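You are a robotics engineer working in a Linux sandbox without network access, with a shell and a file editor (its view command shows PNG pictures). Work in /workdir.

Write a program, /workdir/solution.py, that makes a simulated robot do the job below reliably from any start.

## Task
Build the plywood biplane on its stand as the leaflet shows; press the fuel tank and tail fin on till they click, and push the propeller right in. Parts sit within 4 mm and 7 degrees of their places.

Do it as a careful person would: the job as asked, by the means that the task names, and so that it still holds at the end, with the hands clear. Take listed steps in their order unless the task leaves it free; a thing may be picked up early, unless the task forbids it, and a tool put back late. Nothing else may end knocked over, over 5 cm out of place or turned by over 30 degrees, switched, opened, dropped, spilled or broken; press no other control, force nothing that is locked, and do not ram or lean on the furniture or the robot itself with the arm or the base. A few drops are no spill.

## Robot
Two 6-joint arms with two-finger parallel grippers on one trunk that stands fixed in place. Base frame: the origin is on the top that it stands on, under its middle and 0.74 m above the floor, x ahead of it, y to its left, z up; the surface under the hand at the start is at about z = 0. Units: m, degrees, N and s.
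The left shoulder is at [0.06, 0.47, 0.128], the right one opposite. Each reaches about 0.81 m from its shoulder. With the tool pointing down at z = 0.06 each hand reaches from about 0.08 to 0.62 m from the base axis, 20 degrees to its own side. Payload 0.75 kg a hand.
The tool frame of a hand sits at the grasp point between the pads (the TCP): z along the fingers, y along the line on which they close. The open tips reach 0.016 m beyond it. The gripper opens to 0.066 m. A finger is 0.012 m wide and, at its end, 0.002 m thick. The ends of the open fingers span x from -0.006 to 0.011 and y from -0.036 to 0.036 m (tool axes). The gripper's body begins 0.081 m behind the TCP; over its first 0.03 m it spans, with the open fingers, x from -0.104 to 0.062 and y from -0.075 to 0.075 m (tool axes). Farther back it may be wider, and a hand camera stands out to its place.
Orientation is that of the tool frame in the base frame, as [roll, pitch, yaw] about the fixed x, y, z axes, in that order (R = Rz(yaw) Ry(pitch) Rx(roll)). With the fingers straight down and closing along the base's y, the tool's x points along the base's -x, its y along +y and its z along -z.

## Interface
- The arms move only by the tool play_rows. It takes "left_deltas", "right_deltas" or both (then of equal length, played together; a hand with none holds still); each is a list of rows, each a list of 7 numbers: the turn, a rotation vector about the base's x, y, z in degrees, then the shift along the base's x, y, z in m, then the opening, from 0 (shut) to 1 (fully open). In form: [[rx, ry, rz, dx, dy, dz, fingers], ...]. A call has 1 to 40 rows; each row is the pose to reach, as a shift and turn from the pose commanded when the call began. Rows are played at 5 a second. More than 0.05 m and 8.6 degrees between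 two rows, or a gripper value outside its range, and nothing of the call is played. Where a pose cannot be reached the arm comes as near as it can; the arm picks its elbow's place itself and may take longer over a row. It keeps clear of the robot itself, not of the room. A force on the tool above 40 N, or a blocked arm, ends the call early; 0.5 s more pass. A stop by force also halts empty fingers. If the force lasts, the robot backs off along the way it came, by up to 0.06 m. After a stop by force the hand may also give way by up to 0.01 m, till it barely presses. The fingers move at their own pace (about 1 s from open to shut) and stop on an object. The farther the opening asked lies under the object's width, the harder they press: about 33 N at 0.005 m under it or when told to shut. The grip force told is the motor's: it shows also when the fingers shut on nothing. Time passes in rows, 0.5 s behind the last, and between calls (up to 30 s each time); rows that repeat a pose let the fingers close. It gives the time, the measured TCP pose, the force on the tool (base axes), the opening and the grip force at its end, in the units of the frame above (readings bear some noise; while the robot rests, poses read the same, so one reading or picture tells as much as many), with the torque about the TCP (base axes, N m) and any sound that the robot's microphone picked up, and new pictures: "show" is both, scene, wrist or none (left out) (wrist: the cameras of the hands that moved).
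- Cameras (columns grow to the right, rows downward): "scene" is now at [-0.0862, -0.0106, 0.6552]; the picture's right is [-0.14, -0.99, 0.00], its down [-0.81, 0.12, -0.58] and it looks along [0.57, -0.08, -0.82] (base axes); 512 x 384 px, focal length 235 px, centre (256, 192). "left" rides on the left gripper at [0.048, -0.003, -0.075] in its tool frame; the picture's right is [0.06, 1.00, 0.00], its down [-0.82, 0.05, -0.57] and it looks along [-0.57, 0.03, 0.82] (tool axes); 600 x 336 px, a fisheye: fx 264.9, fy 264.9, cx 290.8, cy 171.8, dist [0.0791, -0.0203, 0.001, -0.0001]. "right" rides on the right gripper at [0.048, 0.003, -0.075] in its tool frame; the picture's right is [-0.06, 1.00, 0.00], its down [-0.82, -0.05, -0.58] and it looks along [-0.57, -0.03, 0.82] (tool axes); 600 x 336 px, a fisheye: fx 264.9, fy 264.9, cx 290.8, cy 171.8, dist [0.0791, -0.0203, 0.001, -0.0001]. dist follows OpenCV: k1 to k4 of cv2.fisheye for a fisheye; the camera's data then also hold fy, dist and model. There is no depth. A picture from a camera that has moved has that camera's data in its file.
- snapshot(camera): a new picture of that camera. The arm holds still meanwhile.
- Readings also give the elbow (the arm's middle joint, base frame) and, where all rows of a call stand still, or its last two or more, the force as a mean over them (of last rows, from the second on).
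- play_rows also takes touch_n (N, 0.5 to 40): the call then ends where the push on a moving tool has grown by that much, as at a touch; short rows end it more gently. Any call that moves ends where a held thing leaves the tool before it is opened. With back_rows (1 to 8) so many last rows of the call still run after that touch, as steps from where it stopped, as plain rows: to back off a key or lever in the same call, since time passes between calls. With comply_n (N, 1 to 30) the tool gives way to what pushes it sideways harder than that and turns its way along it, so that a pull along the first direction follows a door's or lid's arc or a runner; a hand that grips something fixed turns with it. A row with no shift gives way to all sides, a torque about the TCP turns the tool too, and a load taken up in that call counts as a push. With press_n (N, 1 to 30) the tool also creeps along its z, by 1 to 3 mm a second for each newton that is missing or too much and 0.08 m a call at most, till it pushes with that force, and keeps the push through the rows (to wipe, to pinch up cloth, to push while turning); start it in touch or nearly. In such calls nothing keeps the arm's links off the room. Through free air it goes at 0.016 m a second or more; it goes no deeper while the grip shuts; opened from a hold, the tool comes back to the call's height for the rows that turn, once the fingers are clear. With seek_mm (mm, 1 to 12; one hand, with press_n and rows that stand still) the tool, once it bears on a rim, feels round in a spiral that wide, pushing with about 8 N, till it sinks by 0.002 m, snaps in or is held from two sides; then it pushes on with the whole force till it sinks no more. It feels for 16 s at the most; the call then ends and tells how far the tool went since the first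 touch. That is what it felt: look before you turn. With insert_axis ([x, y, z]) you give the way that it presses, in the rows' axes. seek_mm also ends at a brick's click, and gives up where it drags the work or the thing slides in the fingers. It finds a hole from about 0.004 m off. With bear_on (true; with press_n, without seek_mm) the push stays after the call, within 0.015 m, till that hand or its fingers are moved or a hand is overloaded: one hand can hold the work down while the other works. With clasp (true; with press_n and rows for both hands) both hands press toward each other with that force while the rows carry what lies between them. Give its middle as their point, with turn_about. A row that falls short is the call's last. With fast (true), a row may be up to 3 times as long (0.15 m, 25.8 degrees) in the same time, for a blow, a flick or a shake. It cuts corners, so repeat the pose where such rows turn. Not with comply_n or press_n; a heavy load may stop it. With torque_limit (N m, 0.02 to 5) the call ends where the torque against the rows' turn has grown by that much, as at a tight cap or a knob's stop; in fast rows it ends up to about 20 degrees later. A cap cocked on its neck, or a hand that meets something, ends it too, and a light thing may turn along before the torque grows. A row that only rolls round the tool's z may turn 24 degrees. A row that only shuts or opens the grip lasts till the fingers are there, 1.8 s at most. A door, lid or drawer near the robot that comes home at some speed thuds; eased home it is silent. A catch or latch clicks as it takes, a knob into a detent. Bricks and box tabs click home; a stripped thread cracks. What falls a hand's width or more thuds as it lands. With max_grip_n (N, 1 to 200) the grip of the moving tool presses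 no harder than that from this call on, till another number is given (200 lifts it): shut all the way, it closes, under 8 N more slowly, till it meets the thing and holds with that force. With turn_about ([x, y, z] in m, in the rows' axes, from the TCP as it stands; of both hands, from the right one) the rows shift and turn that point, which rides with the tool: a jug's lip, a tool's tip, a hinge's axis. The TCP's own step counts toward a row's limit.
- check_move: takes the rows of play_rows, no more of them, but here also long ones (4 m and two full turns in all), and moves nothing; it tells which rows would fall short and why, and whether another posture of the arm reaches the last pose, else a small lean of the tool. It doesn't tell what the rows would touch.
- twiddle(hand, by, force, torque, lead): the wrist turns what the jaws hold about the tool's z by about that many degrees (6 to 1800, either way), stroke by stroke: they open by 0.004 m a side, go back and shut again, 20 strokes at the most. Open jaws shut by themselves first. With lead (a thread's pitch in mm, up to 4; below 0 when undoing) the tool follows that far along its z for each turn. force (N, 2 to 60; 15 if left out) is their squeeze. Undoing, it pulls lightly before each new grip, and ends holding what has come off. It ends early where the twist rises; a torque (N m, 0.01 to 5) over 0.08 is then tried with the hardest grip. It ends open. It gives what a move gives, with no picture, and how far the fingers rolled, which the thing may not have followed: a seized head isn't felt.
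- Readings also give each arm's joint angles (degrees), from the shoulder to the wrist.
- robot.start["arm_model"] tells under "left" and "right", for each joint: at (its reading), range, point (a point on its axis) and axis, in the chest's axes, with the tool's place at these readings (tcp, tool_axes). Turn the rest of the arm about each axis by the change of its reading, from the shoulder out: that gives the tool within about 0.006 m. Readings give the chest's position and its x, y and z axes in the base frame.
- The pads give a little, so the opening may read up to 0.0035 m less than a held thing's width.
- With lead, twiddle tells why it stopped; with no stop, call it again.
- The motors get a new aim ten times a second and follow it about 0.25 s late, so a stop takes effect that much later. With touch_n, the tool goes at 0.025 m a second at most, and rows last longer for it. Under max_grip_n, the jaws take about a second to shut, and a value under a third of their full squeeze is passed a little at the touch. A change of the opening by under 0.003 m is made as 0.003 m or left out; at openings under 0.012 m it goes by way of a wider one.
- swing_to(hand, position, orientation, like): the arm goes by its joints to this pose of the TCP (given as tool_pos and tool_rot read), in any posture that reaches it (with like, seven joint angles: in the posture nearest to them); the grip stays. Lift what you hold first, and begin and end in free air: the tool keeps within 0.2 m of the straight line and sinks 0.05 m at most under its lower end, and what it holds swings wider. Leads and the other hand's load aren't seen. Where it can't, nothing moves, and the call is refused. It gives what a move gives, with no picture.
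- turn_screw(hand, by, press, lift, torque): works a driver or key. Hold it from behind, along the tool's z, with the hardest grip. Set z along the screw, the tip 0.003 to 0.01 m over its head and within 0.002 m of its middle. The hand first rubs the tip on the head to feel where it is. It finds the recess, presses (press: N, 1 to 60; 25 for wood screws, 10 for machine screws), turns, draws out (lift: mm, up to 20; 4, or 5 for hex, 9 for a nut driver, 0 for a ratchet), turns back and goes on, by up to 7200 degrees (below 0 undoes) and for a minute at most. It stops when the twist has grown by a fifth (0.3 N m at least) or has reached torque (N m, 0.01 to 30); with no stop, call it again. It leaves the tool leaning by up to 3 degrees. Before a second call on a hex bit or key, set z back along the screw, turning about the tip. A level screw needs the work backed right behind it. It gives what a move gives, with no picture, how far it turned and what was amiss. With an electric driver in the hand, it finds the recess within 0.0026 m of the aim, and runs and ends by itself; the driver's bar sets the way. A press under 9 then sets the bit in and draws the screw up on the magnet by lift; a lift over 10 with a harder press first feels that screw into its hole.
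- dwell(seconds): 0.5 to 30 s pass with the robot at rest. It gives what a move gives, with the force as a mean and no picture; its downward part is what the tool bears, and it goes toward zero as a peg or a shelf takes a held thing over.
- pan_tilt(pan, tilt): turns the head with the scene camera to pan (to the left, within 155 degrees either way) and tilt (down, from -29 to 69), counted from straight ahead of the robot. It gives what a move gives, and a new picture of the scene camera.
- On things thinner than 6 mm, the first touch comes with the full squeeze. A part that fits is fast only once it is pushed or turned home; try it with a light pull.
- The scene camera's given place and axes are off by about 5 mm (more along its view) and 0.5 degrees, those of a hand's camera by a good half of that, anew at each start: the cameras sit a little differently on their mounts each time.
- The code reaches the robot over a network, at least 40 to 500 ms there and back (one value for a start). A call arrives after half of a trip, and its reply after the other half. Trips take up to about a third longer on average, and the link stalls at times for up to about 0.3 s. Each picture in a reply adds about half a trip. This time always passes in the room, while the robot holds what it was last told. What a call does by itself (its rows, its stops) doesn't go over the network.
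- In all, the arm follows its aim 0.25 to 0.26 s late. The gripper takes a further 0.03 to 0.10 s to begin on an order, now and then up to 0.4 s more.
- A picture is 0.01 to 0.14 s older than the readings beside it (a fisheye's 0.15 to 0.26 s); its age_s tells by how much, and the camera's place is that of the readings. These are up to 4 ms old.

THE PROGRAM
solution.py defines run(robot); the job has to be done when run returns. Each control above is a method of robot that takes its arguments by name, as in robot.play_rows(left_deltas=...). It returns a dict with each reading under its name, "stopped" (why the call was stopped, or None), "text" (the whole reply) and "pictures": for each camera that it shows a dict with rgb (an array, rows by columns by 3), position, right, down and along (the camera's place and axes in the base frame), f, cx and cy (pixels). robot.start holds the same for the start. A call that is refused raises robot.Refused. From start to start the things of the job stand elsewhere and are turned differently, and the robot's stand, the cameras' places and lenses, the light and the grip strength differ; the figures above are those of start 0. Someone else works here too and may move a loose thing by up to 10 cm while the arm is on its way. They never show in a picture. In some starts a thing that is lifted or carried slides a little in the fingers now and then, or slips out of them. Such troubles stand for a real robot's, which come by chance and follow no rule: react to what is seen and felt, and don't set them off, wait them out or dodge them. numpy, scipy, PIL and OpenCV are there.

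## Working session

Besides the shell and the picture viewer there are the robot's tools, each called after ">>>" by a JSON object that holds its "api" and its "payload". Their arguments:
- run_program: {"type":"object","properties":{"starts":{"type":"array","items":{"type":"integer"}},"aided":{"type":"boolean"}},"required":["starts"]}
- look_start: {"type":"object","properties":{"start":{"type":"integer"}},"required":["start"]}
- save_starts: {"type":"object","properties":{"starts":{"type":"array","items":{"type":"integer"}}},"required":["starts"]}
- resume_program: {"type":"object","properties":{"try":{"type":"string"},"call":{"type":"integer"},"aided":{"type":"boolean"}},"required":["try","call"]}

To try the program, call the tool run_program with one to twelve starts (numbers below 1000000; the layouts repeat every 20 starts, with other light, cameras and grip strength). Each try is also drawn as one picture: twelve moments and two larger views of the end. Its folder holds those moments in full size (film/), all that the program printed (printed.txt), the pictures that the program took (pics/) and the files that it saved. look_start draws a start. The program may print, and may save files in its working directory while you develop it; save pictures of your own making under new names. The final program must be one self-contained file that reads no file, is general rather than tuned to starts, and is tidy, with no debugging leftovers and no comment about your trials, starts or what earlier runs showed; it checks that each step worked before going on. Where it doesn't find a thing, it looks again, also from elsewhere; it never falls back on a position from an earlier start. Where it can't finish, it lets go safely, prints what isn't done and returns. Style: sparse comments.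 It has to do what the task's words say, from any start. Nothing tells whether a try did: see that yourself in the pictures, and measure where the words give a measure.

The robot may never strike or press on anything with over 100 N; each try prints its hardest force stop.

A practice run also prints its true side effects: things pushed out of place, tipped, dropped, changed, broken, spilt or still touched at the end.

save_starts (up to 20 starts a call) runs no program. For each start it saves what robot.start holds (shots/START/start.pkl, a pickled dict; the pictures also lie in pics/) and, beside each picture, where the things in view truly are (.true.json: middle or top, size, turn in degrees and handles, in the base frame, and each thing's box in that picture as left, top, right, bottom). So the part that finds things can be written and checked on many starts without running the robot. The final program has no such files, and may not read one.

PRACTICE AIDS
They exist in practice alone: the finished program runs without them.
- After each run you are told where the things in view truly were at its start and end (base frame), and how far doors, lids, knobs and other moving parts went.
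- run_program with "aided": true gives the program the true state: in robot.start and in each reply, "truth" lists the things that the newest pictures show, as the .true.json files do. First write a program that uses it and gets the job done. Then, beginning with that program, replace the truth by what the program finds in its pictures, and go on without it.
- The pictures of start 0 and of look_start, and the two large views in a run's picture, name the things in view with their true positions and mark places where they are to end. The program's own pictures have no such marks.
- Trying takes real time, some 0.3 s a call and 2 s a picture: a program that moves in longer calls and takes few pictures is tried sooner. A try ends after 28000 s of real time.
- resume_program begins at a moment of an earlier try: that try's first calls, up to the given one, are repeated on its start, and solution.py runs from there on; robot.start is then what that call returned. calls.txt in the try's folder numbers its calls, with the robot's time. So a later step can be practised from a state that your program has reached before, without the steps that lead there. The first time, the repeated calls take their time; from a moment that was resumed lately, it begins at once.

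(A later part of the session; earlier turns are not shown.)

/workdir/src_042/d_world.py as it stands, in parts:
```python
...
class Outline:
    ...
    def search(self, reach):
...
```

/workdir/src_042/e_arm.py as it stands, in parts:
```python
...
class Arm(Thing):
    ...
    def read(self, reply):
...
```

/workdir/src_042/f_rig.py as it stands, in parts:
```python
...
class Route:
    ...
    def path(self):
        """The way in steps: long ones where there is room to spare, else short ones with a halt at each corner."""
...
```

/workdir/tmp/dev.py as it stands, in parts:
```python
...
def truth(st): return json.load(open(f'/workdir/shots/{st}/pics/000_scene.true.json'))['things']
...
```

```bash
cd /workdir; cat src/c_parts.py; cat tmp/devjob.py; cat tmp/fake.py; cat tmp/dev_solution.py
```

```text
from b_geo import *
# ---------------------------------------------------------------- the kit (mm; x along the span, y to the tail, z up)

def rect(w, h, x=0, y=0):
    return [(x - w / 2, y - h / 2), (x + w / 2, y - h / 2), (x + w / 2, y + h / 2), (x - w / 2, y + h / 2)]


def rounded(w, h, r, y=0, steps=3):
    return [(sx * (w / 2 - r) + r * np.cos(a), y + sy * (h / 2 - r) + r * np.sin(a))
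            for k, (sx, sy) in enumerate([(1, 1), (-1, 1), (-1, -1), (1, -1)]) for a in (k + np.arange(steps + 1) / steps) * np.pi / 2]


def disc(r, steps, y):
    return [(r * np.cos(a), y + r * np.sin(a)) for a in np.arange(steps) * 2 * np.pi / steps]


def mirrored(half):
    return half + [(-x, y) for x, y in half[::-1] if x]


def tab(a, b, top):
    return [(a, top - 1.25), (a + 1.25, top), (b - 1.25, top), (b, top - 1.25)]


def block(x, y, z, material='dark'):
    return Hull([(a, b, c) for a in x for b in y for c in z], material)


def wing(span, chord, corner, colour):
    slots = [rect(SLOT, 20), rect(SLOT, 26, 78), rect(SLOT, 26, -78)]
    return Shape(Prism('z', 0, 6, [rounded(span, chord, corner), *slots], colour))


def finger(sign):
    blade = [(x, sign * y, z) for x, y, z in [(-.9, 0, 16), (8.9, 0, 16), (8.9, 2, 16), (-.9, 2, 16),
                                              (-19.6, 5.2, -37), (20.8, 5.2, -37), (20.8, 20.4, -37), (-19.6, 20.4, -37)]]
    knuckle = [(x, sign * y, z) for x, z in [(-19, -37), (22, -37), (29, -43), (30, -52), (25, -60), (22, -82), (-22, -82), (-26, -58)] for y in (5.5, 24)]
    shape = Shape(Hull(blade, 'dark', quiet=False), Hull(knuckle, 'dark'))
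    shape.crease[:] = False
    return shape


SLOT = 6.3
BLADE = [(0, 0), (5, 1.35), (8.3, 4), (22, 2), (38, 5), (42, 10), (38, 15), (22, 18), (8.3, 16), (5, 18.65), (0, 20)]
SHAPES = {
    'stand': Shape(Prism('z', 1.8, 20, [rounded(124, 184, 14), rect(24.2, SLOT, 0, -26)], 'green'),
                   Prism('x', -6, 6, [[(60, 20), (82, 20), (77, 82), (65, 82)]], 'green')),
    'wing board': Shape(Prism('z', 0, 16, [rounded(260, 200, 6)], 'grey'),
                        *[block((x - 4, x + 4), y, (16, 25), 'ply')
                          for xs, y in (((-55, 55), (48, 88)), ((-55, 55), (-23, 13)), ((-92, -52), (-89, -63))) for x in xs]),
    'fuselage board': Shape(Prism('z', 0, 16, [rounded(250, 190, 6), rect(24, 6, -66, -48), rect(6, 26, 16.5, -46), rect(6, 26, 54.5, -46)], 'grey'),
                            Prism('x', 76, 90, [[(-40, 16), (-20, 16), (-20, 50), (-26, 50), (-26, 40), (-34, 40), (-34, 50), (-40, 50)]], 'ply', quiet=True),
                            block((93, 105), (-36, -24), (16, 33), 'ply'), block((-54, -34), (49, 55), (16, 29), 'ply'),
                            block((45, 61), (44, 60), (16, 33), 'ply')),
    'leaflet': Shape(Prism('x', -210, 210, [[(-96, 0), (96, 0), (70, 265), (60, 265)]], 'white', 'white'), step=15 * MM),
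    'undercarriage': Shape(
        Prism('y', -3, 3, [mirrored([(12, 0), (12, 12), (17, 12), (17, 23), (38, 23), (38, 33), (13.4, 46)]), [(-15.4, 31), (15.4, 31), (0, 40.3)]], 'ply'),
        Prism('z', 46, 52, [rounded(30, 36, 3.2, steps=2)], 'ply'),
        Prism('x', -3, 3, [[(-10, 52), *tab(-10, 10, 71), (10, 52)]], 'ply'),
        *[Prism('x', x, x + 6, [disc(15, 20, 28)], 'dark', 'dark') for x in (38, -44)],
        *[Prism('x', x, x + 2, [disc(5, 8, 28)], 'red', quiet=True) for x in (44, -46)]),
    'lower wing': wing(204, 42, 17, 'yellow'),
    'upper wing': wing(240, 48, 20.5, 'red'),
    'fuselage': Shape(
        Prism('x', -9.25, 9.25, [[(-83.5, 28.7), (-72.8, 34.7), (-2.9, 34.7), (1.1, 25.7), (17.1, 25.7), (21.1, 32.7), (49.2, 25.7), (83.2, 25.7),
                                  (83.2, 16), (58, 16), (1.5, 0), (-61.5, 0), (-74.8, 2), (-83.5, 9.8)]], 'red'),
        Prism('x', -3, 3, [[(-50.5, 34.7), (-45, 51.9), (-38.9, 51.9), *tab(-38.9, -18.9, 70), (-18.9, 51.9), (-12.8, 51.9), (-7.2, 34.7)]], 'ply'),
        Prism('x', -3, 3, [[(60.1, 25.7), *tab(60.1, 76.1, 43.7), (76.1, 25.7)]], 'ply')),
    'strut': Shape(Prism('x', -3, 3, [mirrored([(11.8, 0), (13, 1.2), (13, 6), (18, 6), (18, 16.5), (6, 32), (18, 47.5), (18, 58), (13, 58), (13, 62.8), (11.8, 64)]),
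                                      [(-10, 51.8), (10, 51.8), (0, 37)], [(-10, 12.2), (10, 12.2), (0, 27)]], 'ply')),
    'tailplane': Shape(Prism('z', 0, 6, [mirrored([(9.2, -17), (40, -1), (44, 7), (40, 17)]), rect(SLOT, 16)], 'yellow')),
    'tank': Shape(Prism('z', 0, 12.8, [rounded(20, 36, 6.5), rect(SLOT, 20)], 'blue', 'blue')),
    'fin': Shape(Prism('z', 0, 12.9, [rounded(16, 28, 3, -1.2, 2), rect(SLOT, 16, 0, -1.2)], 'white', 'white'),
                 Prism('x', -3, 3, [[(-13.9, 12.9), (1.9, 41), (10.9, 42.8), (15.8, 35.8), (12.7, 12.9)]], 'white', 'white')),
    'propeller': Shape(Prism('y', -11.5, -5.5, [mirrored(BLADE)], 'edge'), Prism('y', -5.5, 17, [disc(2.8, 12, 10)], 'brass', 'brass'),
                       Hull([(x, y, z) for r, y in ((8, -11.5), (7, -14), (3, -17.5)) for x, z in disc(r, 10, 10)], 'red')),
}
FINGERS, PAD = (finger(1), finger(-1)), np.array([4, 0, 12]) * MM
PALM = Shape(block((-26, 26), (-76, 76), (-112, -81)), block((-30, 30), (-30, 30), (-200, -112)),
             block((-105, -26), (-26, 26), (-135, -72)), block((26, 63), (-14, 14), (-95, -76)), step=8 * MM)
import sys,os,traceback,time,pickle; sys.path[:0]=['/workdir/src','/workdir/tmp']
from dev import *
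import i_job
from i_job import *
from rec import *
LOG=open('log.txt','w',buffering=1); os.makedirs('ov',exist_ok=True)
ST={'n0':0,'rec':None,'cpu':0}
def say(*a):
    r=ST['rec']; print('%d'%(ST['n0']+r.n),'%.0f'%getattr(r,'last',r.start).get('t',0),*a,file=LOG)
def wrap(cls,name,after=None,before=None):
    f=getattr(cls,name)
    def g(*a,**k):
        if before: before(*a,**k)
        r=f(*a,**k)
        if after: after(r,*a,**k)
        return r
    setattr(cls,name,g)
def overlay(pic,rig,focus):
    t=time.process_time(); n=ST['n0']+ST['rec'].n
    im=draw(pic,rig.world,1.5,things=[t for t in rig.world.things if t.fit is not None or t in focus])
    cv2.putText(im,str(n),(200,20),0,.6,(0,255,255),2); cv2.imwrite('ov/%d.jpg'%n,im); ST['cpu']+=time.process_time()-t
    say('  look',' '.join('%s%s:%.2f/%d'%('*'*(t in focus),t.name[:5],t.fit.support,t.fit.count) for t in rig.world.things if t.fit is not None and (t.fit.count or t in focus)))
wrap(Rig,'look',lambda r,rig,arm,*focus:overlay(r,rig,focus))
wrap(Rig,'look_round',lambda r,rig,*a:overlay(r,rig,()))
def called(r,rig,control,**k):
    e=extra(r) if control!='snapshot' else ''
    if r.get('stopped') or 'heard' in e or 'reach' in e or 'click' in e: say('  !!',control,e[:300])
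wrap(Rig,'call',called)
wrap(Finder,'identify',lambda r,s,t,*a,**k:say(' identify',t.name,r,(t.centre()*1e3).round(0),t.pose()[2,:3].round(2)))
wrap(Planner,'plan',lambda r,s,*a:say(' plan',s.thing.name,'%.1f'%r[0],'bold'*(s.rig.boldness>0),[(a.side,round(g.width*1e3),(apply(g.T,PAD)*1e3).round().tolist(),g.T[:3,2].round(1).tolist()) for a,g,_ in r[1] or []]))
wrap(Job,'take',lambda r,s,arm,t,g:say(' took',t.name,'w %.1f'%(arm.width*1e3),(between(g.T,inv(t.T))*[1e3,1e3,1e3,57,57,57]).round(1)))
def fl(r,s,*a):
    M=inv(s.job.goal(s.thing)@tilted(s.part,s.corner,s.stage[3]))@s.thing.pose()
    say('   stage',s.stage.round(1),'read',s.read.round(1),'seen',r.round(1),'rot',(rotvec(M[:3,:3])/DEG).round(1),'S',(s.job.stand.pose()[:2,3]*1e3).round(1))
wrap(Fitting,'look',fl,lambda s,*a:setattr(s,'read',s.place()))
def err(job,t): 
    M=inv(job.stand.pose()@t.place)@t.pose(); return np.r_[(apply(M,t.shape.mid)-t.shape.mid)*1e3,rotvec(M[:3,:3])/DEG].round(1)
def save(job,tag):
    rob=job.rig.robot; job.rig.robot=None; n=ST['n0']+ST['rec'].n
    pickle.dump((n,job),open('state_%s.pkl'%tag,'wb')); job.rig.robot=rob; say('saved',tag,'call',ST['rec'].n)
def begin(robot,state=None):
    ST['rec']=robot=Rec(robot)
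    if state is None: return Job(robot)
    ST['n0'],job=pickle.load(open('/workdir/runs/'+state,'rb')); job.rig.robot=robot
    for t in job.world.things: t.shape=SHAPES.get(t.name)
    job.rig.__dict__.setdefault('rng',np.random.default_rng(0)); job.rig.__dict__.setdefault('clicks',0); job.rig.__dict__.setdefault('boldness',0); job.__dict__.setdefault('tried',[])
    for t in job.parts: t.__dict__.setdefault('clicks',0); t.__dict__.setdefault('stuck',False)
    _,job.lower_wing,job.fuselage,*job.struts,job.upper_wing,job.tank,_,job.fin,job.propeller=job.parts; job.attempt=0
    job.propeller.place=PARTS['propeller'].place.copy(); job.rig.wall=max(job.rig.wall,.565)
    for a in job.rig.arms:
        a.adrift=True; a.command=a.tool; a.joints=list(robot.start[a.side+'_joint angles'])
    for t in job.done:
        if t.parent is not job.bearer(t): t.attach(job.bearer(t))
    return job
def auto(robot,*states):
    def far(s):
        job=pickle.load(open('/workdir/runs/'+s,'rb'))[1]; return sum(norm(a.tool[:3,3]-robot.start[a.side+'_tool_pos']) for a in job.rig.arms)
    return begin(robot,min(states,key=far))
def resumed(robot,run,k,n,step=None):
    """State k of a run, replayed up to its call n; then the real robot takes over."""
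    R=Replay(run); job=begin(R,'%s/state_%s.pkl'%(run,k)); R.n=ST['n0']; R.C=R.C[:n+1]; F={}
    wrap(Fitting,'__init__',lambda r,s,*a:F.update(f=s))
    cmd={}
    wrap(Rig,'play',lambda r,rig,arm,*a,**k:cmd.update({arm:arm.command}))
    try: (step or (lambda j:j.fit(j.parts[k])))(job)
    except End: pass
    ST['n0']=n; ST['rec']=job.rig.robot=Rec(robot); return job,F.get('f')
def side_view(rig,b,point,azs,dists=(.16,.19,.22),elevs=(10,20,30)):
    obst=rig.world.bodies(b); C=[]
    for az,roll,up,elev,dist in itertools.product(azs,(0,180),(-15,0,15),elevs,dists):
        d=rz(az*DEG)@ry(elev*DEG)@X; d2=rz(az*DEG)@ry((elev+up)*DEG)@X; right=unit(np.cross(d2,Z)); R=np.c_[right,np.cross(d2,right),d2]@rz(roll*DEG)
        Tt=pose(R,point-d*dist)@inv(b.camera.T); q=ik(b.side,Tt)
        if reachable(q) and rig.room(b,q,obst,.03,partner=rig.other(b).q)>.014: C.append((.2*abs(q[3])+.2*abs(q[5])+abs(up)*.01+elev*.03+dist*20,(az,elev,dist),Tt))
    c=min(C,key=lambda c:c[0]); rig.travel(b,c[2]); return c[1]
def tru(job,names=('lower wing','fuselage','wing strut','upper wing')):
    T=ST['rec'].truth or []
    return ' '.join('%s z%s t%d'%(t['name'][:3],[round(z*1e3) for z in t['foot_top_z']],t['tilt']) for n in names for t in T if t['name']==n)
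def errs(job,P): return ' '.join('%s%s'%(p.name[:2],err(job,p)[[0,2,4,5]]) for p in P)
def named(cls,name):
    wrap(cls,name,before=lambda s,*a,**k:say(' >',name,*[getattr(x,'name',x) for x in a]))
for n in('recover','put_down','press','search','look_over','move_aside','drag','centre_tail','reseat'): named(Job,n)
wrap(Fitting,'withdraw',lambda r,s:say(' > withdraw',s.thing.name,'' if r else 'STUCK'))
wrap(Job,'audit',lambda r,s,t:say(' audit' if t in s.done else ' > AUDIT FAILED',t.name,err(s,t)))
wrap(Finder,'inspect',lambda r,s,t,*a,**k:t is s.stand and len(s.done)==10 and say('  offsets',' '.join('%s%s'%(p.name[:2],(s.offset(p)*1e3).round(1)) for p in s.done[4:])))
wrap(Job,'misfit',lambda r,s,t:ST.update(mis=r))
wrap(Finder,'inspect',lambda r,s,t,*a,**k:t.name in PARTS and t.parent is s.bearer(t) and say('   misfit',t.name,(np.array(s.misfit(t))*[1e3,1e3,57,57]).round(1)))
_T=Trouble.__init__
def _ti(s,*a): Exception.__init__(s,*a); ST['rec'] and say(' TROUBLE',*a)
Trouble.__init__=_ti
wrap(Job,'fit',lambda r,s,t:(say('DONE',t.name,err(s,t),'clicks',s.rig.clicks),save(s,len(s.done))))
def stop(r,s,t):
    if ST['last']<10 and len(s.done)>=ST['last']: raise End
wrap(Job,'fit',stop); ST['last']=10
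def main(job,first=0,last=10):
    i_job.print=lambda *a:isinstance(a[0],Trouble) or say(' TROUBLE other',traceback.format_exc()[-700:])
    try:
        if not job.done and not ST['n0']: job.persist(lambda _:job.survey(),job.parts[0],3); ST['S0']=job.stand.pose(); save(job,0)
        ST["last"]=last; job.build()
    except End: pass
    except Exception: say(traceback.format_exc()); print(traceback.format_exc()[-200:])
    job.wind_up()
    say('END',len(job.done),' '.join('%s%s'%(p.name[:2],err(job,p)[:3]) for p in job.done))
    say('cpu',time.process_time(),ST['cpu']); print('done',len(job.done))
# contact-free stand-in for logic tests: python3 tmp/fake.py START [START..]
import sys,os; sys.path[:0]=['/workdir/src','/workdir/tmp','/workdir']
from dev import *
from h_find import *
def lying(t,n):
    if t['tilt']<5: return tpose(t)
    sh=SHAPES[n]; best=None; box=np.array(list(itertools.product(*zip(sh.lo,sh.hi))))
    for ax in (Y,-Y,X,-X)[:2 if n=='fin' else 4]:
        R=rz(t['yaw']*DEG)@turn(ax*t['tilt']*DEG); e=abs(np.ptp(box@R[2])-np.ptp(t['foot_top_z']))
        if best is None or e<best[0]: best=e,R
    T=pose(best[1],t['centre']-best[1]@sh.mid); T[2,3]-=apply(T,sh.corners)[:,2].min(); return T
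class Fake:
    class Refused(Exception): pass
    def __init__(s,st):
        s.start=S=start(st); s.t=0; s.things=[[NAMES.get(t['name'],t['name']),lying(t,NAMES.get(t['name'],t['name']))] for t in truth(st)]
        s.T={h:pose(Rotation.from_euler('xyz',S[h+'_tool_rot'],degrees=True).as_matrix(),S[h+'_tool_pos']) for h in('left','right')}
        s.cmd=dict(s.T); s.w={h:.066 for h in s.T}; s.held={h:None for h in s.T}; s.mount={h:inv(s.T[h])@Camera.stated(S['pictures'][h]) for h in s.T}
        s.head=Camera.stated(S['pictures']['scene']); s.rays={}; s.hook=None
        s.start=dict(S,pictures={c:s.picture(c) for c in('left','right','scene')})
    bias={'left':0,'right':0}
    def true(s,h): return fk(h,ik(h,s.T[h])+s.bias[h])
    def picture(s,c):
        d=dict(s.start['pictures'][c]); V=s.head if c=='scene' else s.true(c)@s.mount[c]; h,w=d['rgb'].shape[:2]
        if c not in s.rays: s.rays[c]=Picture(d,Camera(World(),'c',pose(),np.eye(6))).rays(np.stack(np.meshgrid(np.arange(w*1.),np.arange(h*1.)),-1)).reshape(-1,3)
        B=[(SHAPES[n],T) for n,T in s.things]+[b for k in s.T for b in hand(s.true(k),s.w[k])[:2+(k!=c)]]
        _,_,m,n=cast(B,V[:3,3],s.rays[c]@V[:3,:3].T)
        rgb=np.array([c[0] for c in COLOURS.values()])[m]*(.62+.38*np.maximum(n[:,2:],0)+.1*n[:,:1]+.06*n[:,1:2])
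        V=s.head if c=='scene' else s.T[c]@s.mount[c]
        d.update(rgb=(cv2.GaussianBlur(rgb.reshape(h,w,3),(0,0),.7)+np.random.normal(size=(h,w,3))*2).clip(0,255).astype(np.uint8),position=V[:3,3],right=V[:3,0],down=V[:3,1],along=V[:3,2]); return d
    def reply(s,**k):
        r=dict(t=s.t,stopped=None,text='',**k)
        for h,T in s.T.items(): r.update({h+'_tool_pos':T[:3,3],h+'_tool_rot':Rotation.from_matrix(T[:3,:3]).as_euler('xyz',degrees=True),h+'_width':s.w[h],h+'_joint angles':[0]*7})
        return r
    def snapshot(s,camera): return dict(pictures={camera:s.picture(camera)},text='')
    def pan_tilt(s,pan,tilt): s.head=pose(rz(pan*DEG)@ry(tilt*DEG)@np.array([[0,0,1],[-1,0,0],[0,-1,0]]),s.head[:3,3]); return s.reply(pictures={'scene':s.picture('scene')})
    def goto(s,h,T):
        s.cmd[h]=T; q=ik(h,T); s.T[h]=fk(h,q-SAG*gravity_torques(h,q)-np.array([0,-.24,-.06,0,0,0])*DEG)
        if s.held[h]: s.held[h][0][1]=s.true(h)@s.held[h][1]
    def swing_to(s,hand,position,orientation,like): s.goto(hand,pose(Rotation.from_euler('xyz',orientation,degrees=True).as_matrix(),position)); return s.reply()
    def dwell(s,seconds): return s.reply()
    def play_rows(s,show=None,left_deltas=None,right_deltas=None,**k):
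        for h,R in(('left',left_deltas),('right',right_deltas)):
            if R is None: continue
            R=np.array(R); assert len(R)<=40 and 0<=R[:,6].min() and R[:,6].max()<=1; r=R[-1]; s.t+=len(R)/5+.6
            p0=s.true(h)[:3,3]; s.goto(h,nudged(s.cmd[h],np.r_[r[3:6],r[:3]*DEG])); w=r[6]*.066
            if 0 and len(R)>14 and s.true(h)[2,3]<min(p0[2],.035):
                for t in s.things:
                    if t[0] in PARTS and norm(apply(t[1],SHAPES[t[0]].mid)-p0)<.035: t[1]=shifted(t[1],(s.true(h)[:3,3]-p0)*[1,1,0])
            if s.held[h] and w>s.w[h]:
                t=s.held[h][0]; s.held[h]=None
                if t[0] in PARTS and not any(x and x[0] is t for x in s.held.values()):
                    St=[T for n,T in s.things if n=='stand'][0]
                    for G in (St@(PARTS[t[0]].place*np.where(np.arange(16).reshape(4,4)==3,sg,1))@a for sg in(1,-1) for a in PARTS[t[0]].alike):
                        if norm(between(G,t[1])*[1,1,1,.1,.1,.1])<.012: t[1]=G
            if not s.held[h]:
                for t in s.things if w<s.w[h] else():
                    y=np.linspace(-s.w[h]/2,s.w[h]/2,200); p=apply(inv(t[1])@s.true(h),PAD+y[:,None]*Y); y=y[np.min([c.distance(p) for c in SHAPES[t[0]].pieces],0)<MM]
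                    if len(y) and np.ptp(y)-2*MM>w: w=np.ptp(y)-3*MM; s.held[h]=t,shifted(inv(s.true(h))@t[1],-Y*(y[0]+y[-1])/2); s.goto(h,s.cmd[h]); break
                s.w[h]=w
        if s.hook: s.hook(s)
        return s.reply()
if __name__=='__main__':
    st=int(sys.argv[1]); d='/tmp/f%d'%st; os.system('rm -rf '+d); os.makedirs(d); os.chdir(d)
    import solution; F=Fake(st)
    if len(sys.argv)>2:
        job=pickle.load(open('/workdir/runs/'+sys.argv[2],'rb'))[1]; TH=[t for t in job.world.things if t.name in SHAPES and t.found]
        F.things=[[t.name,t.pose()] for t in TH]
        for a in job.rig.arms:
            h=a.side; F.T[h]=a.tool; F.cmd[h]=a.tool if a.command is None else a.command; F.w[h]=a.width; F.mount[h]=a.camera.T
            if a.held: F.held[h]=F.things[TH.index(a.held)],a.held.T
        F.bias={a.side:a.bias for a in job.rig.arms}
    solution.run(F)
import sys; sys.path[:0]=['/workdir/tmp']
from devjob import *
def run(robot):
    main(begin(robot))
```

```bash
cd /workdir; ls runs | tail -30; ls runs/042_start234; cat runs/042_start234/printed.txt | head -20; ls tmp/*.py | tr '\n' ' '
```

```text
038_start191
038_start193
038_start196
038_start198
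039_start182
040_start200
040_start202
040_start203
040_start204
040_start205
040_start206
040_start210
040_start212
040_start216
040_start217
040_start218
040_start219
041_start200
042_start220
042_start221
042_start227
042_start228
042_start229
042_start231
042_start233
042_start234
042_start235
042_start237
042_start239
042_start240
calls.pkl
calls.txt
film
film.png
log.txt
ov
pics
printed.txt
solution.py
state_0.pkl
state_1.pkl
state_10.pkl
state_2.pkl
state_3.pkl
state_4.pkl
state_5.pkl
state_6.pkl
state_7.pkl
state_8.pkl
state_9.pkl
done 10
tmp/ba.py tmp/boot.py tmp/bundle.py tmp/bundle_033.py tmp/bundle_037.py tmp/cl.py tmp/cm.py tmp/cm2.py tmp/cm3.py tmp/cm4.py tmp/col.py tmp/crop.py tmp/dev.py tmp/dev_solution.py tmp/devjob.py tmp/e30.py tmp/e31.py tmp/e32.py tmp/e33.py tmp/ed.py tmp/ex2.py tmp/f2.py tmp/f3.py tmp/fake.py tmp/ft.py tmp/fv.py tmp/h1.py tmp/i_job_old.py tmp/j1.py tmp/j2.py tmp/k.py tmp/lv.py tmp/mm.py tmp/models.py tmp/mont.py tmp/oor.py tmp/ov.py tmp/p1.py tmp/p27.py tmp/p28.py tmp/p29.py tmp/p30.py tmp/p40.py tmp/pm.py tmp/popl.py tmp/q.py tmp/r1.py tmp/raw.py tmp/reach.py tmp/rec.py tmp/rectify.py tmp/s1.py tmp/s2.py tmp/s3.py tmp/sag.py tmp/sag2.py tmp/smoke.py tmp/snd.py tmp/t1.py tmp/t10.py tmp/t11.py tmp/t2.py tmp/t20.py tmp/t21.py tmp/t22.py tmp/t23.py tmp/t24.py tmp/t25.py tmp/t26.py tmp/t27.py tmp/t28.py tmp/t29.py tmp/t3.py tmp/t30.py tmp/t31.py tmp/t32.py tmp/t33.py tmp/t34.py tmp/t35.py tmp/t36.py tmp/t37.py tmp/t38.py tmp/t4.py tmp/t40.py tmp/t41.py tmp/t42.py tmp/t43.py tmp/t44.py tmp/t45.py tmp/t46.py tmp/t47.py tmp/t48.py tmp/t49.py tmp/t5.py tmp/t50.py tmp/t6.py tmp/t7.py tmp/t8.py tmp/t9.py tmp/v.py tmp/wall.py 
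```

```bash
cd /workdir; cat tmp/rec.py; cat tmp/popl.py; cat tmp/bundle.py; cat src/d_world.py | sed -n 1,140p
```

```text
import pickle, time, atexit
class Rec:
    """Records all calls and replies (dev only)."""
    def __init__(s,robot): s.r=robot; s.start=robot.start; s.Refused=robot.Refused; s.f=open('calls.pkl','wb'); pickle.dump(('start',{},robot.start),s.f); s.n=0; s.last=robot.start; s.truth=robot.start.get('truth')
    def __getattr__(s,k):
        def f(**kw):
            r=getattr(s.r,k)(**kw); s.n+=1; s.last=r; pickle.dump((k,kw,r),s.f); s.f.flush()
            if r.get('truth'): s.truth=r['truth']
            return r
        return f
def load(run):
    f=open(f'/workdir/runs/{run}/calls.pkl','rb'); out=[]
    while True:
        try: out.append(pickle.load(f))
        except EOFError: return out
def extra(r): return ' | '.join(l for l in r['text'].split('\n') if not l.startswith(('left_','right_','chest','head','t:','left joints','right joints')))
class End(BaseException): pass
class Replay:
    """Gives the recorded replies again, whatever is asked."""
    class Refused(Exception): pass
    def __init__(s,run): s.C=load(run); s.start=s.C[0][2]; s.n=0
    def __getattr__(s,k):
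        def f(**kw):
            s.n+=1
            if s.n>=len(s.C) or s.C[s.n][0]!=k: raise End('call %d %s'%(s.n,k))
            return s.C[s.n][2]
        return f
import sys; sys.path[:0]=['/workdir/tmp']
from rec import *
import numpy as np
run,a,b=sys.argv[1],int(sys.argv[2]),int(sys.argv[3]); C=load(run)
for i in range(a,b+1):
    k,kw,r=C[i]
    if k!='play_rows': print(i,k); continue
    s='left' if 'left_deltas' in kw else 'right'; d=np.array(kw[s+'_deltas'])
    print(i,s,len(d),'last',(d[-1]*[1,1,1,1e3,1e3,1e3,66]).round(1),'pos',(np.array(r[s+'_tool_pos'])*1e3).round(1),'rot',r[s+'_tool_rot'],'F',r[s+'_contact_force'],'T',r[s+'_torque'],'w',r[s+'_width'],extra(r)[-40:])
import glob,re,sys
out=''
for f in sorted(glob.glob('/workdir/src/[a-i]_*.py')):
    s=open(f).read(); s=re.sub(r'^from [a-i]_\w+ import \*\n','',s); out+=('\n\n' if out else '')+s.rstrip('\n')+'\n'
open(sys.argv[1] if len(sys.argv)>1 else '/workdir/solution.py','w').write(out); print(len(out.split('\n')),'lines')
from c_parts import *
# ---------------------------------------------------------------- pictures

def tones(rgb):
    v = np.log(rgb + 8.)
    return np.stack([v[..., 0] - v[..., 1], v[..., 2] - v[..., 1], v.mean(-1)], -1)


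LEVELS = tones(np.stack(np.meshgrid(*[((np.arange(40) + .5) / 2.5) ** 2] * 3, indexing='ij'), -1).reshape(-1, 3)).astype(np.float32)


def colour_table(mat):
    """How unlike each colour is to each material, in a light that gives the mat this colour.

    A second table also allows for warm shade and strong glare.
    """
    def unlike(shades):
        cost = np.inf
        for t in tones(np.minimum(shades, 255)).astype(np.float32):
            chroma = .045 + .085 * np.hypot(t[0], t[1]) + 2 * np.exp(-t[2])
            bleached = 7 * max(1 - abs(t[0] / tones(mat)[0]) / .7, 0) * (not strict)
            cost = np.minimum(cost, (LEVELS - t) ** 2 @ np.float32([chroma ** -2, chroma ** -2, .16 ** -2]) + bleached)
        return cost / 2

    strict, odd = [], []
    for colour, darkest, brightest in COLOURS.values():
        shades = np.outer(np.geomspace(darkest, brightest, 9), np.array(colour) * mat / COLOURS['mat'][0])
        sheen = np.maximum(shades.max(1, keepdims=True) - 230, 0) * .45 + shades.mean(1, keepdims=True) * .1
        odd.append(unlike(np.vstack([shades[:-1] * [.7, .6, .42], shades[-2] + np.outer((60, 95, 130), (.9, 1, 1.2))])) + 1.5)
        strict.append(unlike(np.vstack([shades, shades + sheen])))
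    return np.transpose(strict), np.minimum(strict, odd).T


class Picture:
    def __init__(self, data, camera):
        self.camera, self.lens = camera, data.get('dist')
        self.f, self.c = data['f'], np.array([data['cx'], data['cy']]) - .5
        self.image = cv2.GaussianBlur(np.asarray(data['rgb'], np.float32), (0, 0), .7)
        self.size = np.array(self.image.shape[1::-1])
        some = self.image[::3, ::3].reshape(-1, 3)
        tone, centre = tones(some), tones(camera.mat)
        for width in (.15, .09, .07):
            mat = (norm(tone[:, :2] - centre[:2], axis=1) < width) & (tone[:, 0] < -.08) & (tone[:, 2] > 4)
            centre = np.median(tone[mat], 0) if mat.any() else centre
        # A small patch of mat may lie in shadow, and says little about the light.
        trust, mat = min(4 * mat.mean(), 1), np.percentile(some[mat], 60, axis=0) if mat.sum() > 800 else camera.mat
        camera.level = camera.level or mat[1]
        mat = mat * (camera.level / mat[1]) ** (1 - trust)
        if camera.table is None or abs(np.log(mat / camera.mat)).max() > .12:
            camera.mat, camera.table = mat, colour_table(mat)
        self.table, self.lenient = camera.table

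    def bend(self, a):
        return a * np.polyval([*self.lens[::-1], 1], a * a)

    def project(self, p):
        if self.lens is None:
            return p[..., :2] / np.maximum(p[..., 2:], 1e-3) * self.f + self.c
        r = np.hypot(p[..., 0], p[..., 1]) + 1e-12
        return p[..., :2] * (self.f * self.bend(np.minimum(np.arctan2(r, p[..., 2]), 1.7)) / r)[..., None] + self.c

    def rays(self, uv):
        v = (uv - self.c) / self.f
        r, angles = norm(v, axis=-1) + 1e-12, np.linspace(0, 1.7, 400)
        a = np.arctan(r) if self.lens is None else np.interp(r, self.bend(angles), angles)
        return np.concatenate([v * (np.sin(a) / r)[..., None], np.cos(a)[..., None]], -1)

    def within(self, uv, rim=4):
        inside = ((uv > rim) & (uv < self.size - 1 - rim)).all(-1)
        return inside if self.lens is None else inside & (norm(uv - self.c, axis=-1) < 285)

    def sample(self, uv):
        flat = uv.reshape(len(uv), -1, 2).astype(np.float32)
        return cv2.remap(self.image, flat[..., 0], flat[..., 1], cv2.INTER_LINEAR, borderMode=cv2.BORDER_REPLICATE).reshape(*uv.shape[:-1], 3)

    @staticmethod
    def index(rgb):
        return (np.sqrt(rgb) * 2.5).astype(int) @ [1600, 40, 1]


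class Outline:
    """Points on the edges of a thing that the camera should see, and the edges that the picture has near them."""

    def __init__(self, picture, view, own, others, centre, spacing=4.):
        bodies, eye, rows = own + others, view[:3, 3], []
        for i, (s, T) in enumerate(own):
            v = (eye - T[:3, 3]) @ T[:3, :3] - s.p
            first, second = (v * s.n1).sum(1) > 0, (v * s.n2).sum(1) > 0
            k = np.flatnonzero((first != second) | (first & s.crease))
            M = inv(view) @ T
            p = apply(M, s.p[k])
            uv, depth = picture.project(p), norm(p, axis=1)
            t = (picture.project(p + 1e-4 * s.t[k] @ M[:3, :3].T) - uv) * 1e4
            scale = norm(t, axis=1) + 1e-9
            run = np.floor(np.cumsum(scale * s.gap[k]) / spacing)
            m = picture.within(uv) & (p[:, 2] > .005) & (np.diff(run, prepend=0) > 0) & (scale * depth > .25 * picture.f)
            rows.append((p[m], uv[m], (t / scale[:, None])[m], depth[m], s.line[k[m]] + 1000 * i))
        p, uv, t, depth, line = (np.concatenate(c) for c in zip(*rows))
        n = t[:, ::-1] * [1, -1]
        probes = picture.rays(uv[:, None] + n[:, None] * np.array([-2.6, -.15, .15, 2.6])[:, None]).reshape(-1, 3)
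        far, body, material, normal = (a.reshape(len(p), 4, *a.shape[1:]) for a in cast(bodies, eye, probes @ view[:3, :3].T))
        mine = (body >= 0) & (body < len(own))

        def alike(a, b):
            return (material[:, a] == material[:, b]) & ((normal[:, a] * normal[:, b]).sum(1) > .75)

        m = (far[:, 1:3].min(1) > depth - .8 * MM) & mine[:, 1:3].any(1) & ~alike(1, 2) & ~alike(0, 3)
        m &= ~((material == DARK) & ~mine & (far < depth[:, None])).any(1)
        self.picture, self.count = picture, m.sum()
        self.uv, self.n, self.t, self.depth, self.line = uv[m], n[m], t[m], depth[m], line[m]
        self.material, self.up, self.mine = material[m][:, ::3], normal[m][:, ::3, 2], mine[m][:, ::3]
        self.clean = (alike(0, 1) & alike(2, 3))[m]
        self.plain = (self.material[:, 0] != self.material[:, 1]) | (abs(self.up[:, 0] - self.up[:, 1]) > .5)
        slope = np.stack([((picture.project(p[m] + 1e-5 * a) - self.uv) * self.n).sum(1) * 1e5 for a in view[:3, :3]], 1)
        self.slope = np.c_[slope, np.cross(apply(view, p[m]) - centre, slope)]

    def search(self, reach):
        s = np.arange(-reach - 2.5, reach + 2.6, .5)
        uv = self.uv[:, None, None] + self.n[:, None, None] * s[:, None, None] + self.t[:, None, None] * np.array([-1.2, 0, 1.2])[:, None]
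        rgb = self.picture.sample(uv).mean(2)
        step = rgb[:, 6:-2] - rgb[:, 2:-6]
        size = norm(step, axis=2)
        contrast = size / np.sqrt(rgb[:, 4:-4].mean(2) + 20)
        index, floor = Picture.index(rgb), np.where(self.mine, .1, .4)
        worth = contrast ** 2 / (contrast ** 2 + 1.)
        for side, cut in enumerate((slice(0, -8), slice(8, None))):
            unlike = self.picture.lenient[index[:, cut], self.material[:, side, None]]
            worth = worth * (floor[:, side, None] + (1 - floor[:, side, None]) / (1 + (unlike / 4) ** 2))
        light = np.log(np.array([np.mean(c[0]) for c in COLOURS.values()])[self.material] * (.55 + .45 * np.maximum(self.up, 0))) @ [-1, 1]
        worth = np.where(step.sum(2) * light[:, None] < -.4 * abs(step.sum(2)), worth * .3, worth)
        a, b, c = size[:, :-2], size[:, 1:-1], size[:, 2:]
        worth = np.where((b >= a) & (b > c), worth[:, 1:-1], 0)
        place = s[5:-5] + .25 * np.clip((a - c) / np.minimum(a - 2 * b + c, -1e-6), -1, 1)
        best = np.argsort(-worth, axis=1)[:, :2 + int(reach / 6)]
        self.worth, self.place = np.take_along_axis(worth, best, 1), np.take_along_axis(place, best, 1)
        crowd = np.bincount(self.line)[self.line]
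        self.weight = np.where(self.clean, 1, .2) / (.3 ** 2 + crowd * (.15 ** 2 + (.07 * MM * self.picture.f / self.depth) ** 2))
        self.vote = np.where(self.clean, 1, .4) * np.where(self.plain, 1, .3)

    def pull(self, motions, radius):
```

```bash
cd /workdir; python3 - <<'E'
import glob,re,collections
D=collections.defaultdict(list)
for f in sorted(glob.glob('runs/0[2-4]*_start*/log.txt')):
    run=f.split('/')[1]; st=int(run.split('start')[1]); s=open(f).read()
    m=re.search(r'DONE tank (\[.*?\]) clicks (\d+)',s)
    if m: D[st%20].append('%s:%s%s'%(run.replace('_start','/'),m.group(2),'P'*s.count('pop')))
for k in sorted(D): print(k,' '.join(D[k]))
E
python3 - <<'E'
import sys; sys.path[:0]=['/workdir/src','/workdir/tmp']
from dev import *
for st in range(20):
    print(st,[(t['name'],t['tilt'],t['yaw']) for t in truth(st) if t['tilt']>3])
E
```

```text
0 026/20:1 034/80:1 036/120:1 037/160:1 037/180:1 040/200:1 042/220:1 042/240:1
1 023/1:0 026/21:1 034/81:1 035/121:1P 036/141:1 037/161:1 038/181:1 042/221:1
2 023/2:0 026/22:1 034/102:1 035/122:1 038/182:1 040/202:1
3 026/23:1 031/43:1 034/83:1 035/123:1 036/143:1 037/163:1 040/203:1
4 026/24:1 031/44:1 034/104:1 038/184:1 040/204:1
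5 026/25:1 031/45:1 034/105:1 035/125:1 038/185:1 040/205:1
6 031/46:0 034/86:1 035/126:1 037/166:1 038/186:0 040/206:1
7 031/47:1 034/107:1 035/127:1 038/187:1 042/227:1
8 023/8:0 035/128:1 038/188:1 042/228:1
9 026/29:1 034/109:1 037/169:1 037/189:1 042/229:1
10 026/30:1 035/130:1 038/190:1 040/210:1
11 026/31:1 036/151:1 038/191:1 042/231:1
12 031/52:1 034/112:1 037/172:1 040/212:1
13 026/33:1 036/153:1 038/193:1 042/233:1
14 031/54:1 034/94:1 035/134:1 036/134:1 037/174:1 042/234:1P
15 023/15:0 026/35:1 035/135:1 036/155:1 037/175:1 042/235:1
16 026/36:1 036/156:1 038/196:1 040/216:1
17 031/57:1 036/157:1 037/177:1 040/217:1 042/237:1
18 031/58:1 036/158:1 038/198:1 040/218:1
19 031/59:1 034/99:1 035/139:1 036/159:1 037/179:1 040/219:1 042/239:1
0 []
1 [('tail fin', 99, -116.0)]
2 [('fuel tank', 33, -94.0), ('tail fin', 99, 32.0)]
3 [('tail fin', 99, 143.0)]
4 [('tail fin', 99, -52.0)]
5 [('tail fin', 99, -140.0)]
6 [('tail fin', 121, -152.0)]
7 [('tail fin', 99, 44.0)]
8 [('fuel tank', 90, 87.0), ('tail fin', 99, 142.0)]
9 [('tail fin', 99, 68.0)]
10 [('tail fin', 99, 131.0)]
11 [('tail fin', 99, -50.0)]
12 [('tail fin', 99, 16.0)]
13 [('tail fin', 99, 35.0)]
14 [('tail fin', 99, 135.0)]
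15 [('fuel tank', 90, 98.0), ('tail fin', 99, -31.0)]
16 [('tail fin', 99, -81.0)]
17 [('tail fin', 99, -55.0)]
18 [('tail fin', 99, -174.0)]
19 [('fuel tank', 42, 87.0), ('tail fin', 99, 121.0)]
```

```bash
cd /workdir; sed -n '/^class Thing/,/^class Camera/p' src/d_world.py; for r in 034_start105 042_start239 037_start161 038_start190 042_start237; do echo $r; grep -E 'offsets|END' runs/$r/log.txt | tail -3 | cut -c1-260; done; cat tmp/snd.py
```

```text
class Thing:
    """Something with an uncertain pose on its parent."""

    def __init__(self, world, name, T, cov, parent=None):
        self.world, self.name, self.T, self.parent = world, name, T, parent
        self.shape, self.at = SHAPES.get(name), world.add(self, cov)
        self.fit, self.seen, self.found = None, False, True

    def pose(self):
        return self.T if self.parent is None else self.parent.pose() @ self.T

    def centre(self):
        return apply(self.pose(), self.shape.mid)

    def bodies(self):
        return [(self.shape, self.pose())] if self.shape and self.known() else []

    def known(self):
        return self.found and (self.parent is None or self.parent.known())

    def on(self, other):
        return self.parent is not None and (self.parent is other or self.parent.on(other))

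    def marks(self, camera):
        """The bodies whose edges this camera is to follow."""
        return self.bodies() if self.name != 'leaflet' else []

    def frame(self):
        return about(self.pose()[:3, 3]) @ np.kron(np.eye(2), np.eye(3) if self.parent is None else self.parent.pose()[:3, :3])

    def jacobian(self):
        J = np.zeros((6, len(self.world.cov))) if self.parent is None else self.parent.jacobian()
        J[:, self.at] += self.frame()
        return J

    def correct(self, x):
        self.T = nudged(self.T, x)

    def loosen(self, cov, frame=None):
        """Adds uncertainty that is given in the axes of a frame and about its origin."""
        frame = self.pose() if frame is None else frame
        A = np.linalg.solve(self.frame(), about(frame[:3, 3]) @ np.kron(np.eye(2), frame[:3, :3]))
        self.world.cov[self.at, self.at] += A @ cov @ A.T

    def doubt(self):
        """How it may have moved unnoticed: a covariance and its frame."""
        if self.parent is None:
            loose = self.shape.radius < .1 or self.name.endswith('wing')
            return spread(np.array([3, 3, 1 if loose else .01]), np.array([2, 2, 4] if loose else [.02, .02, 1.5])), pose(p=self.pose()[:3, 3])
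        if self.parent.shape is None:
            return spread(np.array([1.5, .5, 1.5]), np.array([1.5, 4, 1.5])), self.parent.pose() @ pose(p=PAD)
        return spread(1.5, 2), self.pose()

    def reset(self, T, cov, parent=None):
        self.T, self.parent, P = T, parent, self.world.cov
        P[self.at], P[:, self.at] = 0, 0
        P[self.at, self.at] = cov

    def relax(self, T, cov, keep):
        """Forgets part of what is known of how it lies within its play round T."""
        self.T, P = nudged(T, keep * between(T, self.T)), self.world.cov
        P[self.at] *= keep
        P[:, self.at] *= keep
        P[self.at, self.at] += (1 - keep ** 2) * cov

    def attach(self, parent, relabel=np.eye(4)):
        T, J, F = self.pose() @ relabel, self.jacobian(), np.eye(len(self.world.cov))
        self.T, self.parent = T if parent is None else inv(parent.pose()) @ T, parent
        F[self.at] = np.linalg.solve(self.frame(), J if parent is None else J - parent.jacobian())
        self.world.cov = F @ self.world.cov @ F.T


class Camera(Thing):
034_start105
524 0   offsets st[ 0.2 -2.5  0. ] up[0.5 0.7 0.1] ta[0.4 0.4 0.6] ta[-1.1  0.3  0.5] fi[-1.3  0.7  1. ] pr[1.2 0.5 0.1]
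527 0   offsets st[ 0.1 -2.6 -0.1] up[ 0.2  0.3 -0.1] ta[0.2 0.  0.2] ta[-1.1  0.1  0.3] fi[-1.4  0.2  0.7] pr[ 1.2  0.1 -0.2]
535 1124 END 10 un[ 0.1  0.2 -0. ] lo[ 0.   0.2 -0.1] fu[-0.2  0.3  0. ] st[ 0.3  3.1 -0.2] st[ 0.2 -4.4 -1.3] up[ 0.3  0.6 -0. ] ta[0.2 0.3 0.2] ta[-1.1  0.1  0.2] fi[-1.4  0.3  0.6] pr[ 1.2 -0.4 -0.1]
042_start239
501 0   offsets st[-0.3  3.5  0.1] up[-0.8  0.1 -0.1] ta[-0.7 -0.1  0.2] ta[ 0.5 -0.1  0.8] fi[ 0.6 -0.   1. ] pr[-1.4 -0.1 -0.2]
504 0   offsets st[-0.3  3.4 -0. ] up[-0.7 -0.2 -0.4] ta[-0.7 -0.4  0.1] ta[ 0.5 -0.4  0.3] fi[ 0.5 -0.3  0.5] pr[-1.5 -0.5 -0.4]
512 1247 END 10 un[-0.3 -0.1  0. ] lo[-0.3  0.  -0.2] fu[-0.2 -0.1 -0. ] st[-0.1 -3.3 -0.3] st[-0.1  3.3  0.1] up[-0.3  0.  -0.1] ta[-0.5 -0.2  0.2] ta[ 0.5 -0.4  0.3] fi[ 0.5 -0.4  0.6] pr[-0.6 -0.9 -0. ]
037_start161
500 0   offsets st[ 2.3 -2.2  1.8] up[ 1.1 -0.2  0.5] ta[ 1.1 -0.2  0.6] ta[ 0.1 -0.3  0.2] fi[ 0.2 -0.2  0.5] pr[ 1.9 -1.   0.5]
504 0   offsets st[ 0.5 -1.9  0.4] up[ 0.9 -0.2  0.2] ta[ 0.8 -0.3  0.2] ta[ 0.2 -0.3  0.2] fi[ 0.3 -0.2  0.5] pr[ 1.4 -1.1 -0. ]
510 1113 END 10 un[ 0.3 -0.3 -0. ] lo[ 0.4 -0.2 -0.1] fu[ 0.6 -0.4  0.1] st[ 0.3  3.2 -1.5] st[ 0.4 -2.5  0.2] up[ 0.8 -0.3  0.1] ta[ 0.9 -0.3  0.3] ta[ 0.4 -0.4  0.2] fi[ 0.5 -0.3  0.6] pr[ 1.  -1.3 -0.4]
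038_start190
410 0   offsets st[ 0.4 -2.9  0.3] up[ 0.4  0.1 -0.2] ta[ 0.6 -0.1  0.3] ta[-1.2  0.   0.2] fi[-1.1 -0.2  0.6] pr[ 1.6 -0.4 -0.3]
413 0   offsets st[ 0.1 -2.7  0.1] up[ 0.6  0.2 -0.1] ta[ 0.8 -0.1  0.3] ta[-1.1  0.1  0.2] fi[-1.  -0.1  0.6] pr[ 1.7 -0.3 -0.2]
422 1005 END 10 un[ 0.2  0.  -0.2] lo[ 0.2  0.3 -0.3] fu[0.1 0.1 0.1] st[ 0.6  3.1 -0.3] st[ 0.3 -2.6 -0.1] up[ 0.5  0.3 -0.1] ta[0.7 0.1 0.3] ta[-1.1  0.1  0.2] fi[-0.9 -0.2  0.6] pr[ 1.5 -0.6 -0.3]
042_start237
388 0   offsets st[ 0.   2.7 -0.4] up[ 0.1  0.3 -0.1] ta[-0.   0.1  0.3] ta[ 1.9 -0.  -0. ] fi[ 1.9 -0.2  0.3] pr[-0.6 -0.3  0. ]
391 0   offsets st[-0.   2.8 -0.4] up[ 0.2  0.4 -0.2] ta[0.2 0.1 0.1] ta[1.3 0.3 0.1] fi[1.3 0.  0.5] pr[-0.2 -0.  -0.2]
397 937 END 10 un[ 0.2  0.2 -0.2] lo[ 0.1  0.4 -0.3] fu[ 0.6  0.2 -0. ] st[-0.1 -2.3 -0.2] st[ 0.1  2.7 -0.3] up[ 0.   0.3 -0.2] ta[ 0.3 -0.   0.2] ta[1.4 0.2 0.2] fi[1.4 0.  0.6] pr[-0.3 -0.4 -0.5]
import sys,re; sys.path[:0]=['/workdir/tmp']
from rec import *
import glob,os
for r in sorted(glob.glob('/workdir/runs/'+sys.argv[1]+'*')):
    f=open(r+'/calls.pkl','rb'); n=0; keys=set()
    while True:
        try: k,kw,rep=pickle.load(f)
        except EOFError: break
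        if 'text' in rep and re.search('sound|click|heard|thud|micro',rep['text'],re.I): print(os.path.basename(r),n,[l for l in rep['text'].split('\n') if re.search('sound|click|heard|thud|micro',l,re.I)])
        keys|=set(x[:40] for x in rep if not x.startswith(('left_','right_'))); n+=1
    print(keys) if len(sys.argv)>2 else 0
```

```bash
cd /workdir; grep -h -o 'heard.*' runs/0[2-4]*/log.txt | sort | uniq -c | sort -rn | head -20; cat tmp/ed.py
```

```text
    203 heard: snap
      2 heard: thud
      2 heard: pop
      1 heard: thud, thud | stopped in row 26 (left hand): the held thing left the tool; the commanded pose is now the measured one
      1 heard: thud | stopped in row 9 (left hand): the held thing left the tool; the commanded pose is now the measured one
      1 heard: thud | stopped in row 12 (left hand): the held thing left the tool; the commanded pose is now the measured one
      1 heard: snap | stops so far: 2, the hardest at 45 N
      1 heard: snap | stops so far: 2, the hardest at 44 N
def sub(f,a,b,n=1):
    f='/workdir/src/'+f if '/' not in f else f
    s=open(f).read(); assert s.count(a)==n,(f,a,s.count(a)); open(f,'w').write(s.replace(a,b))
```

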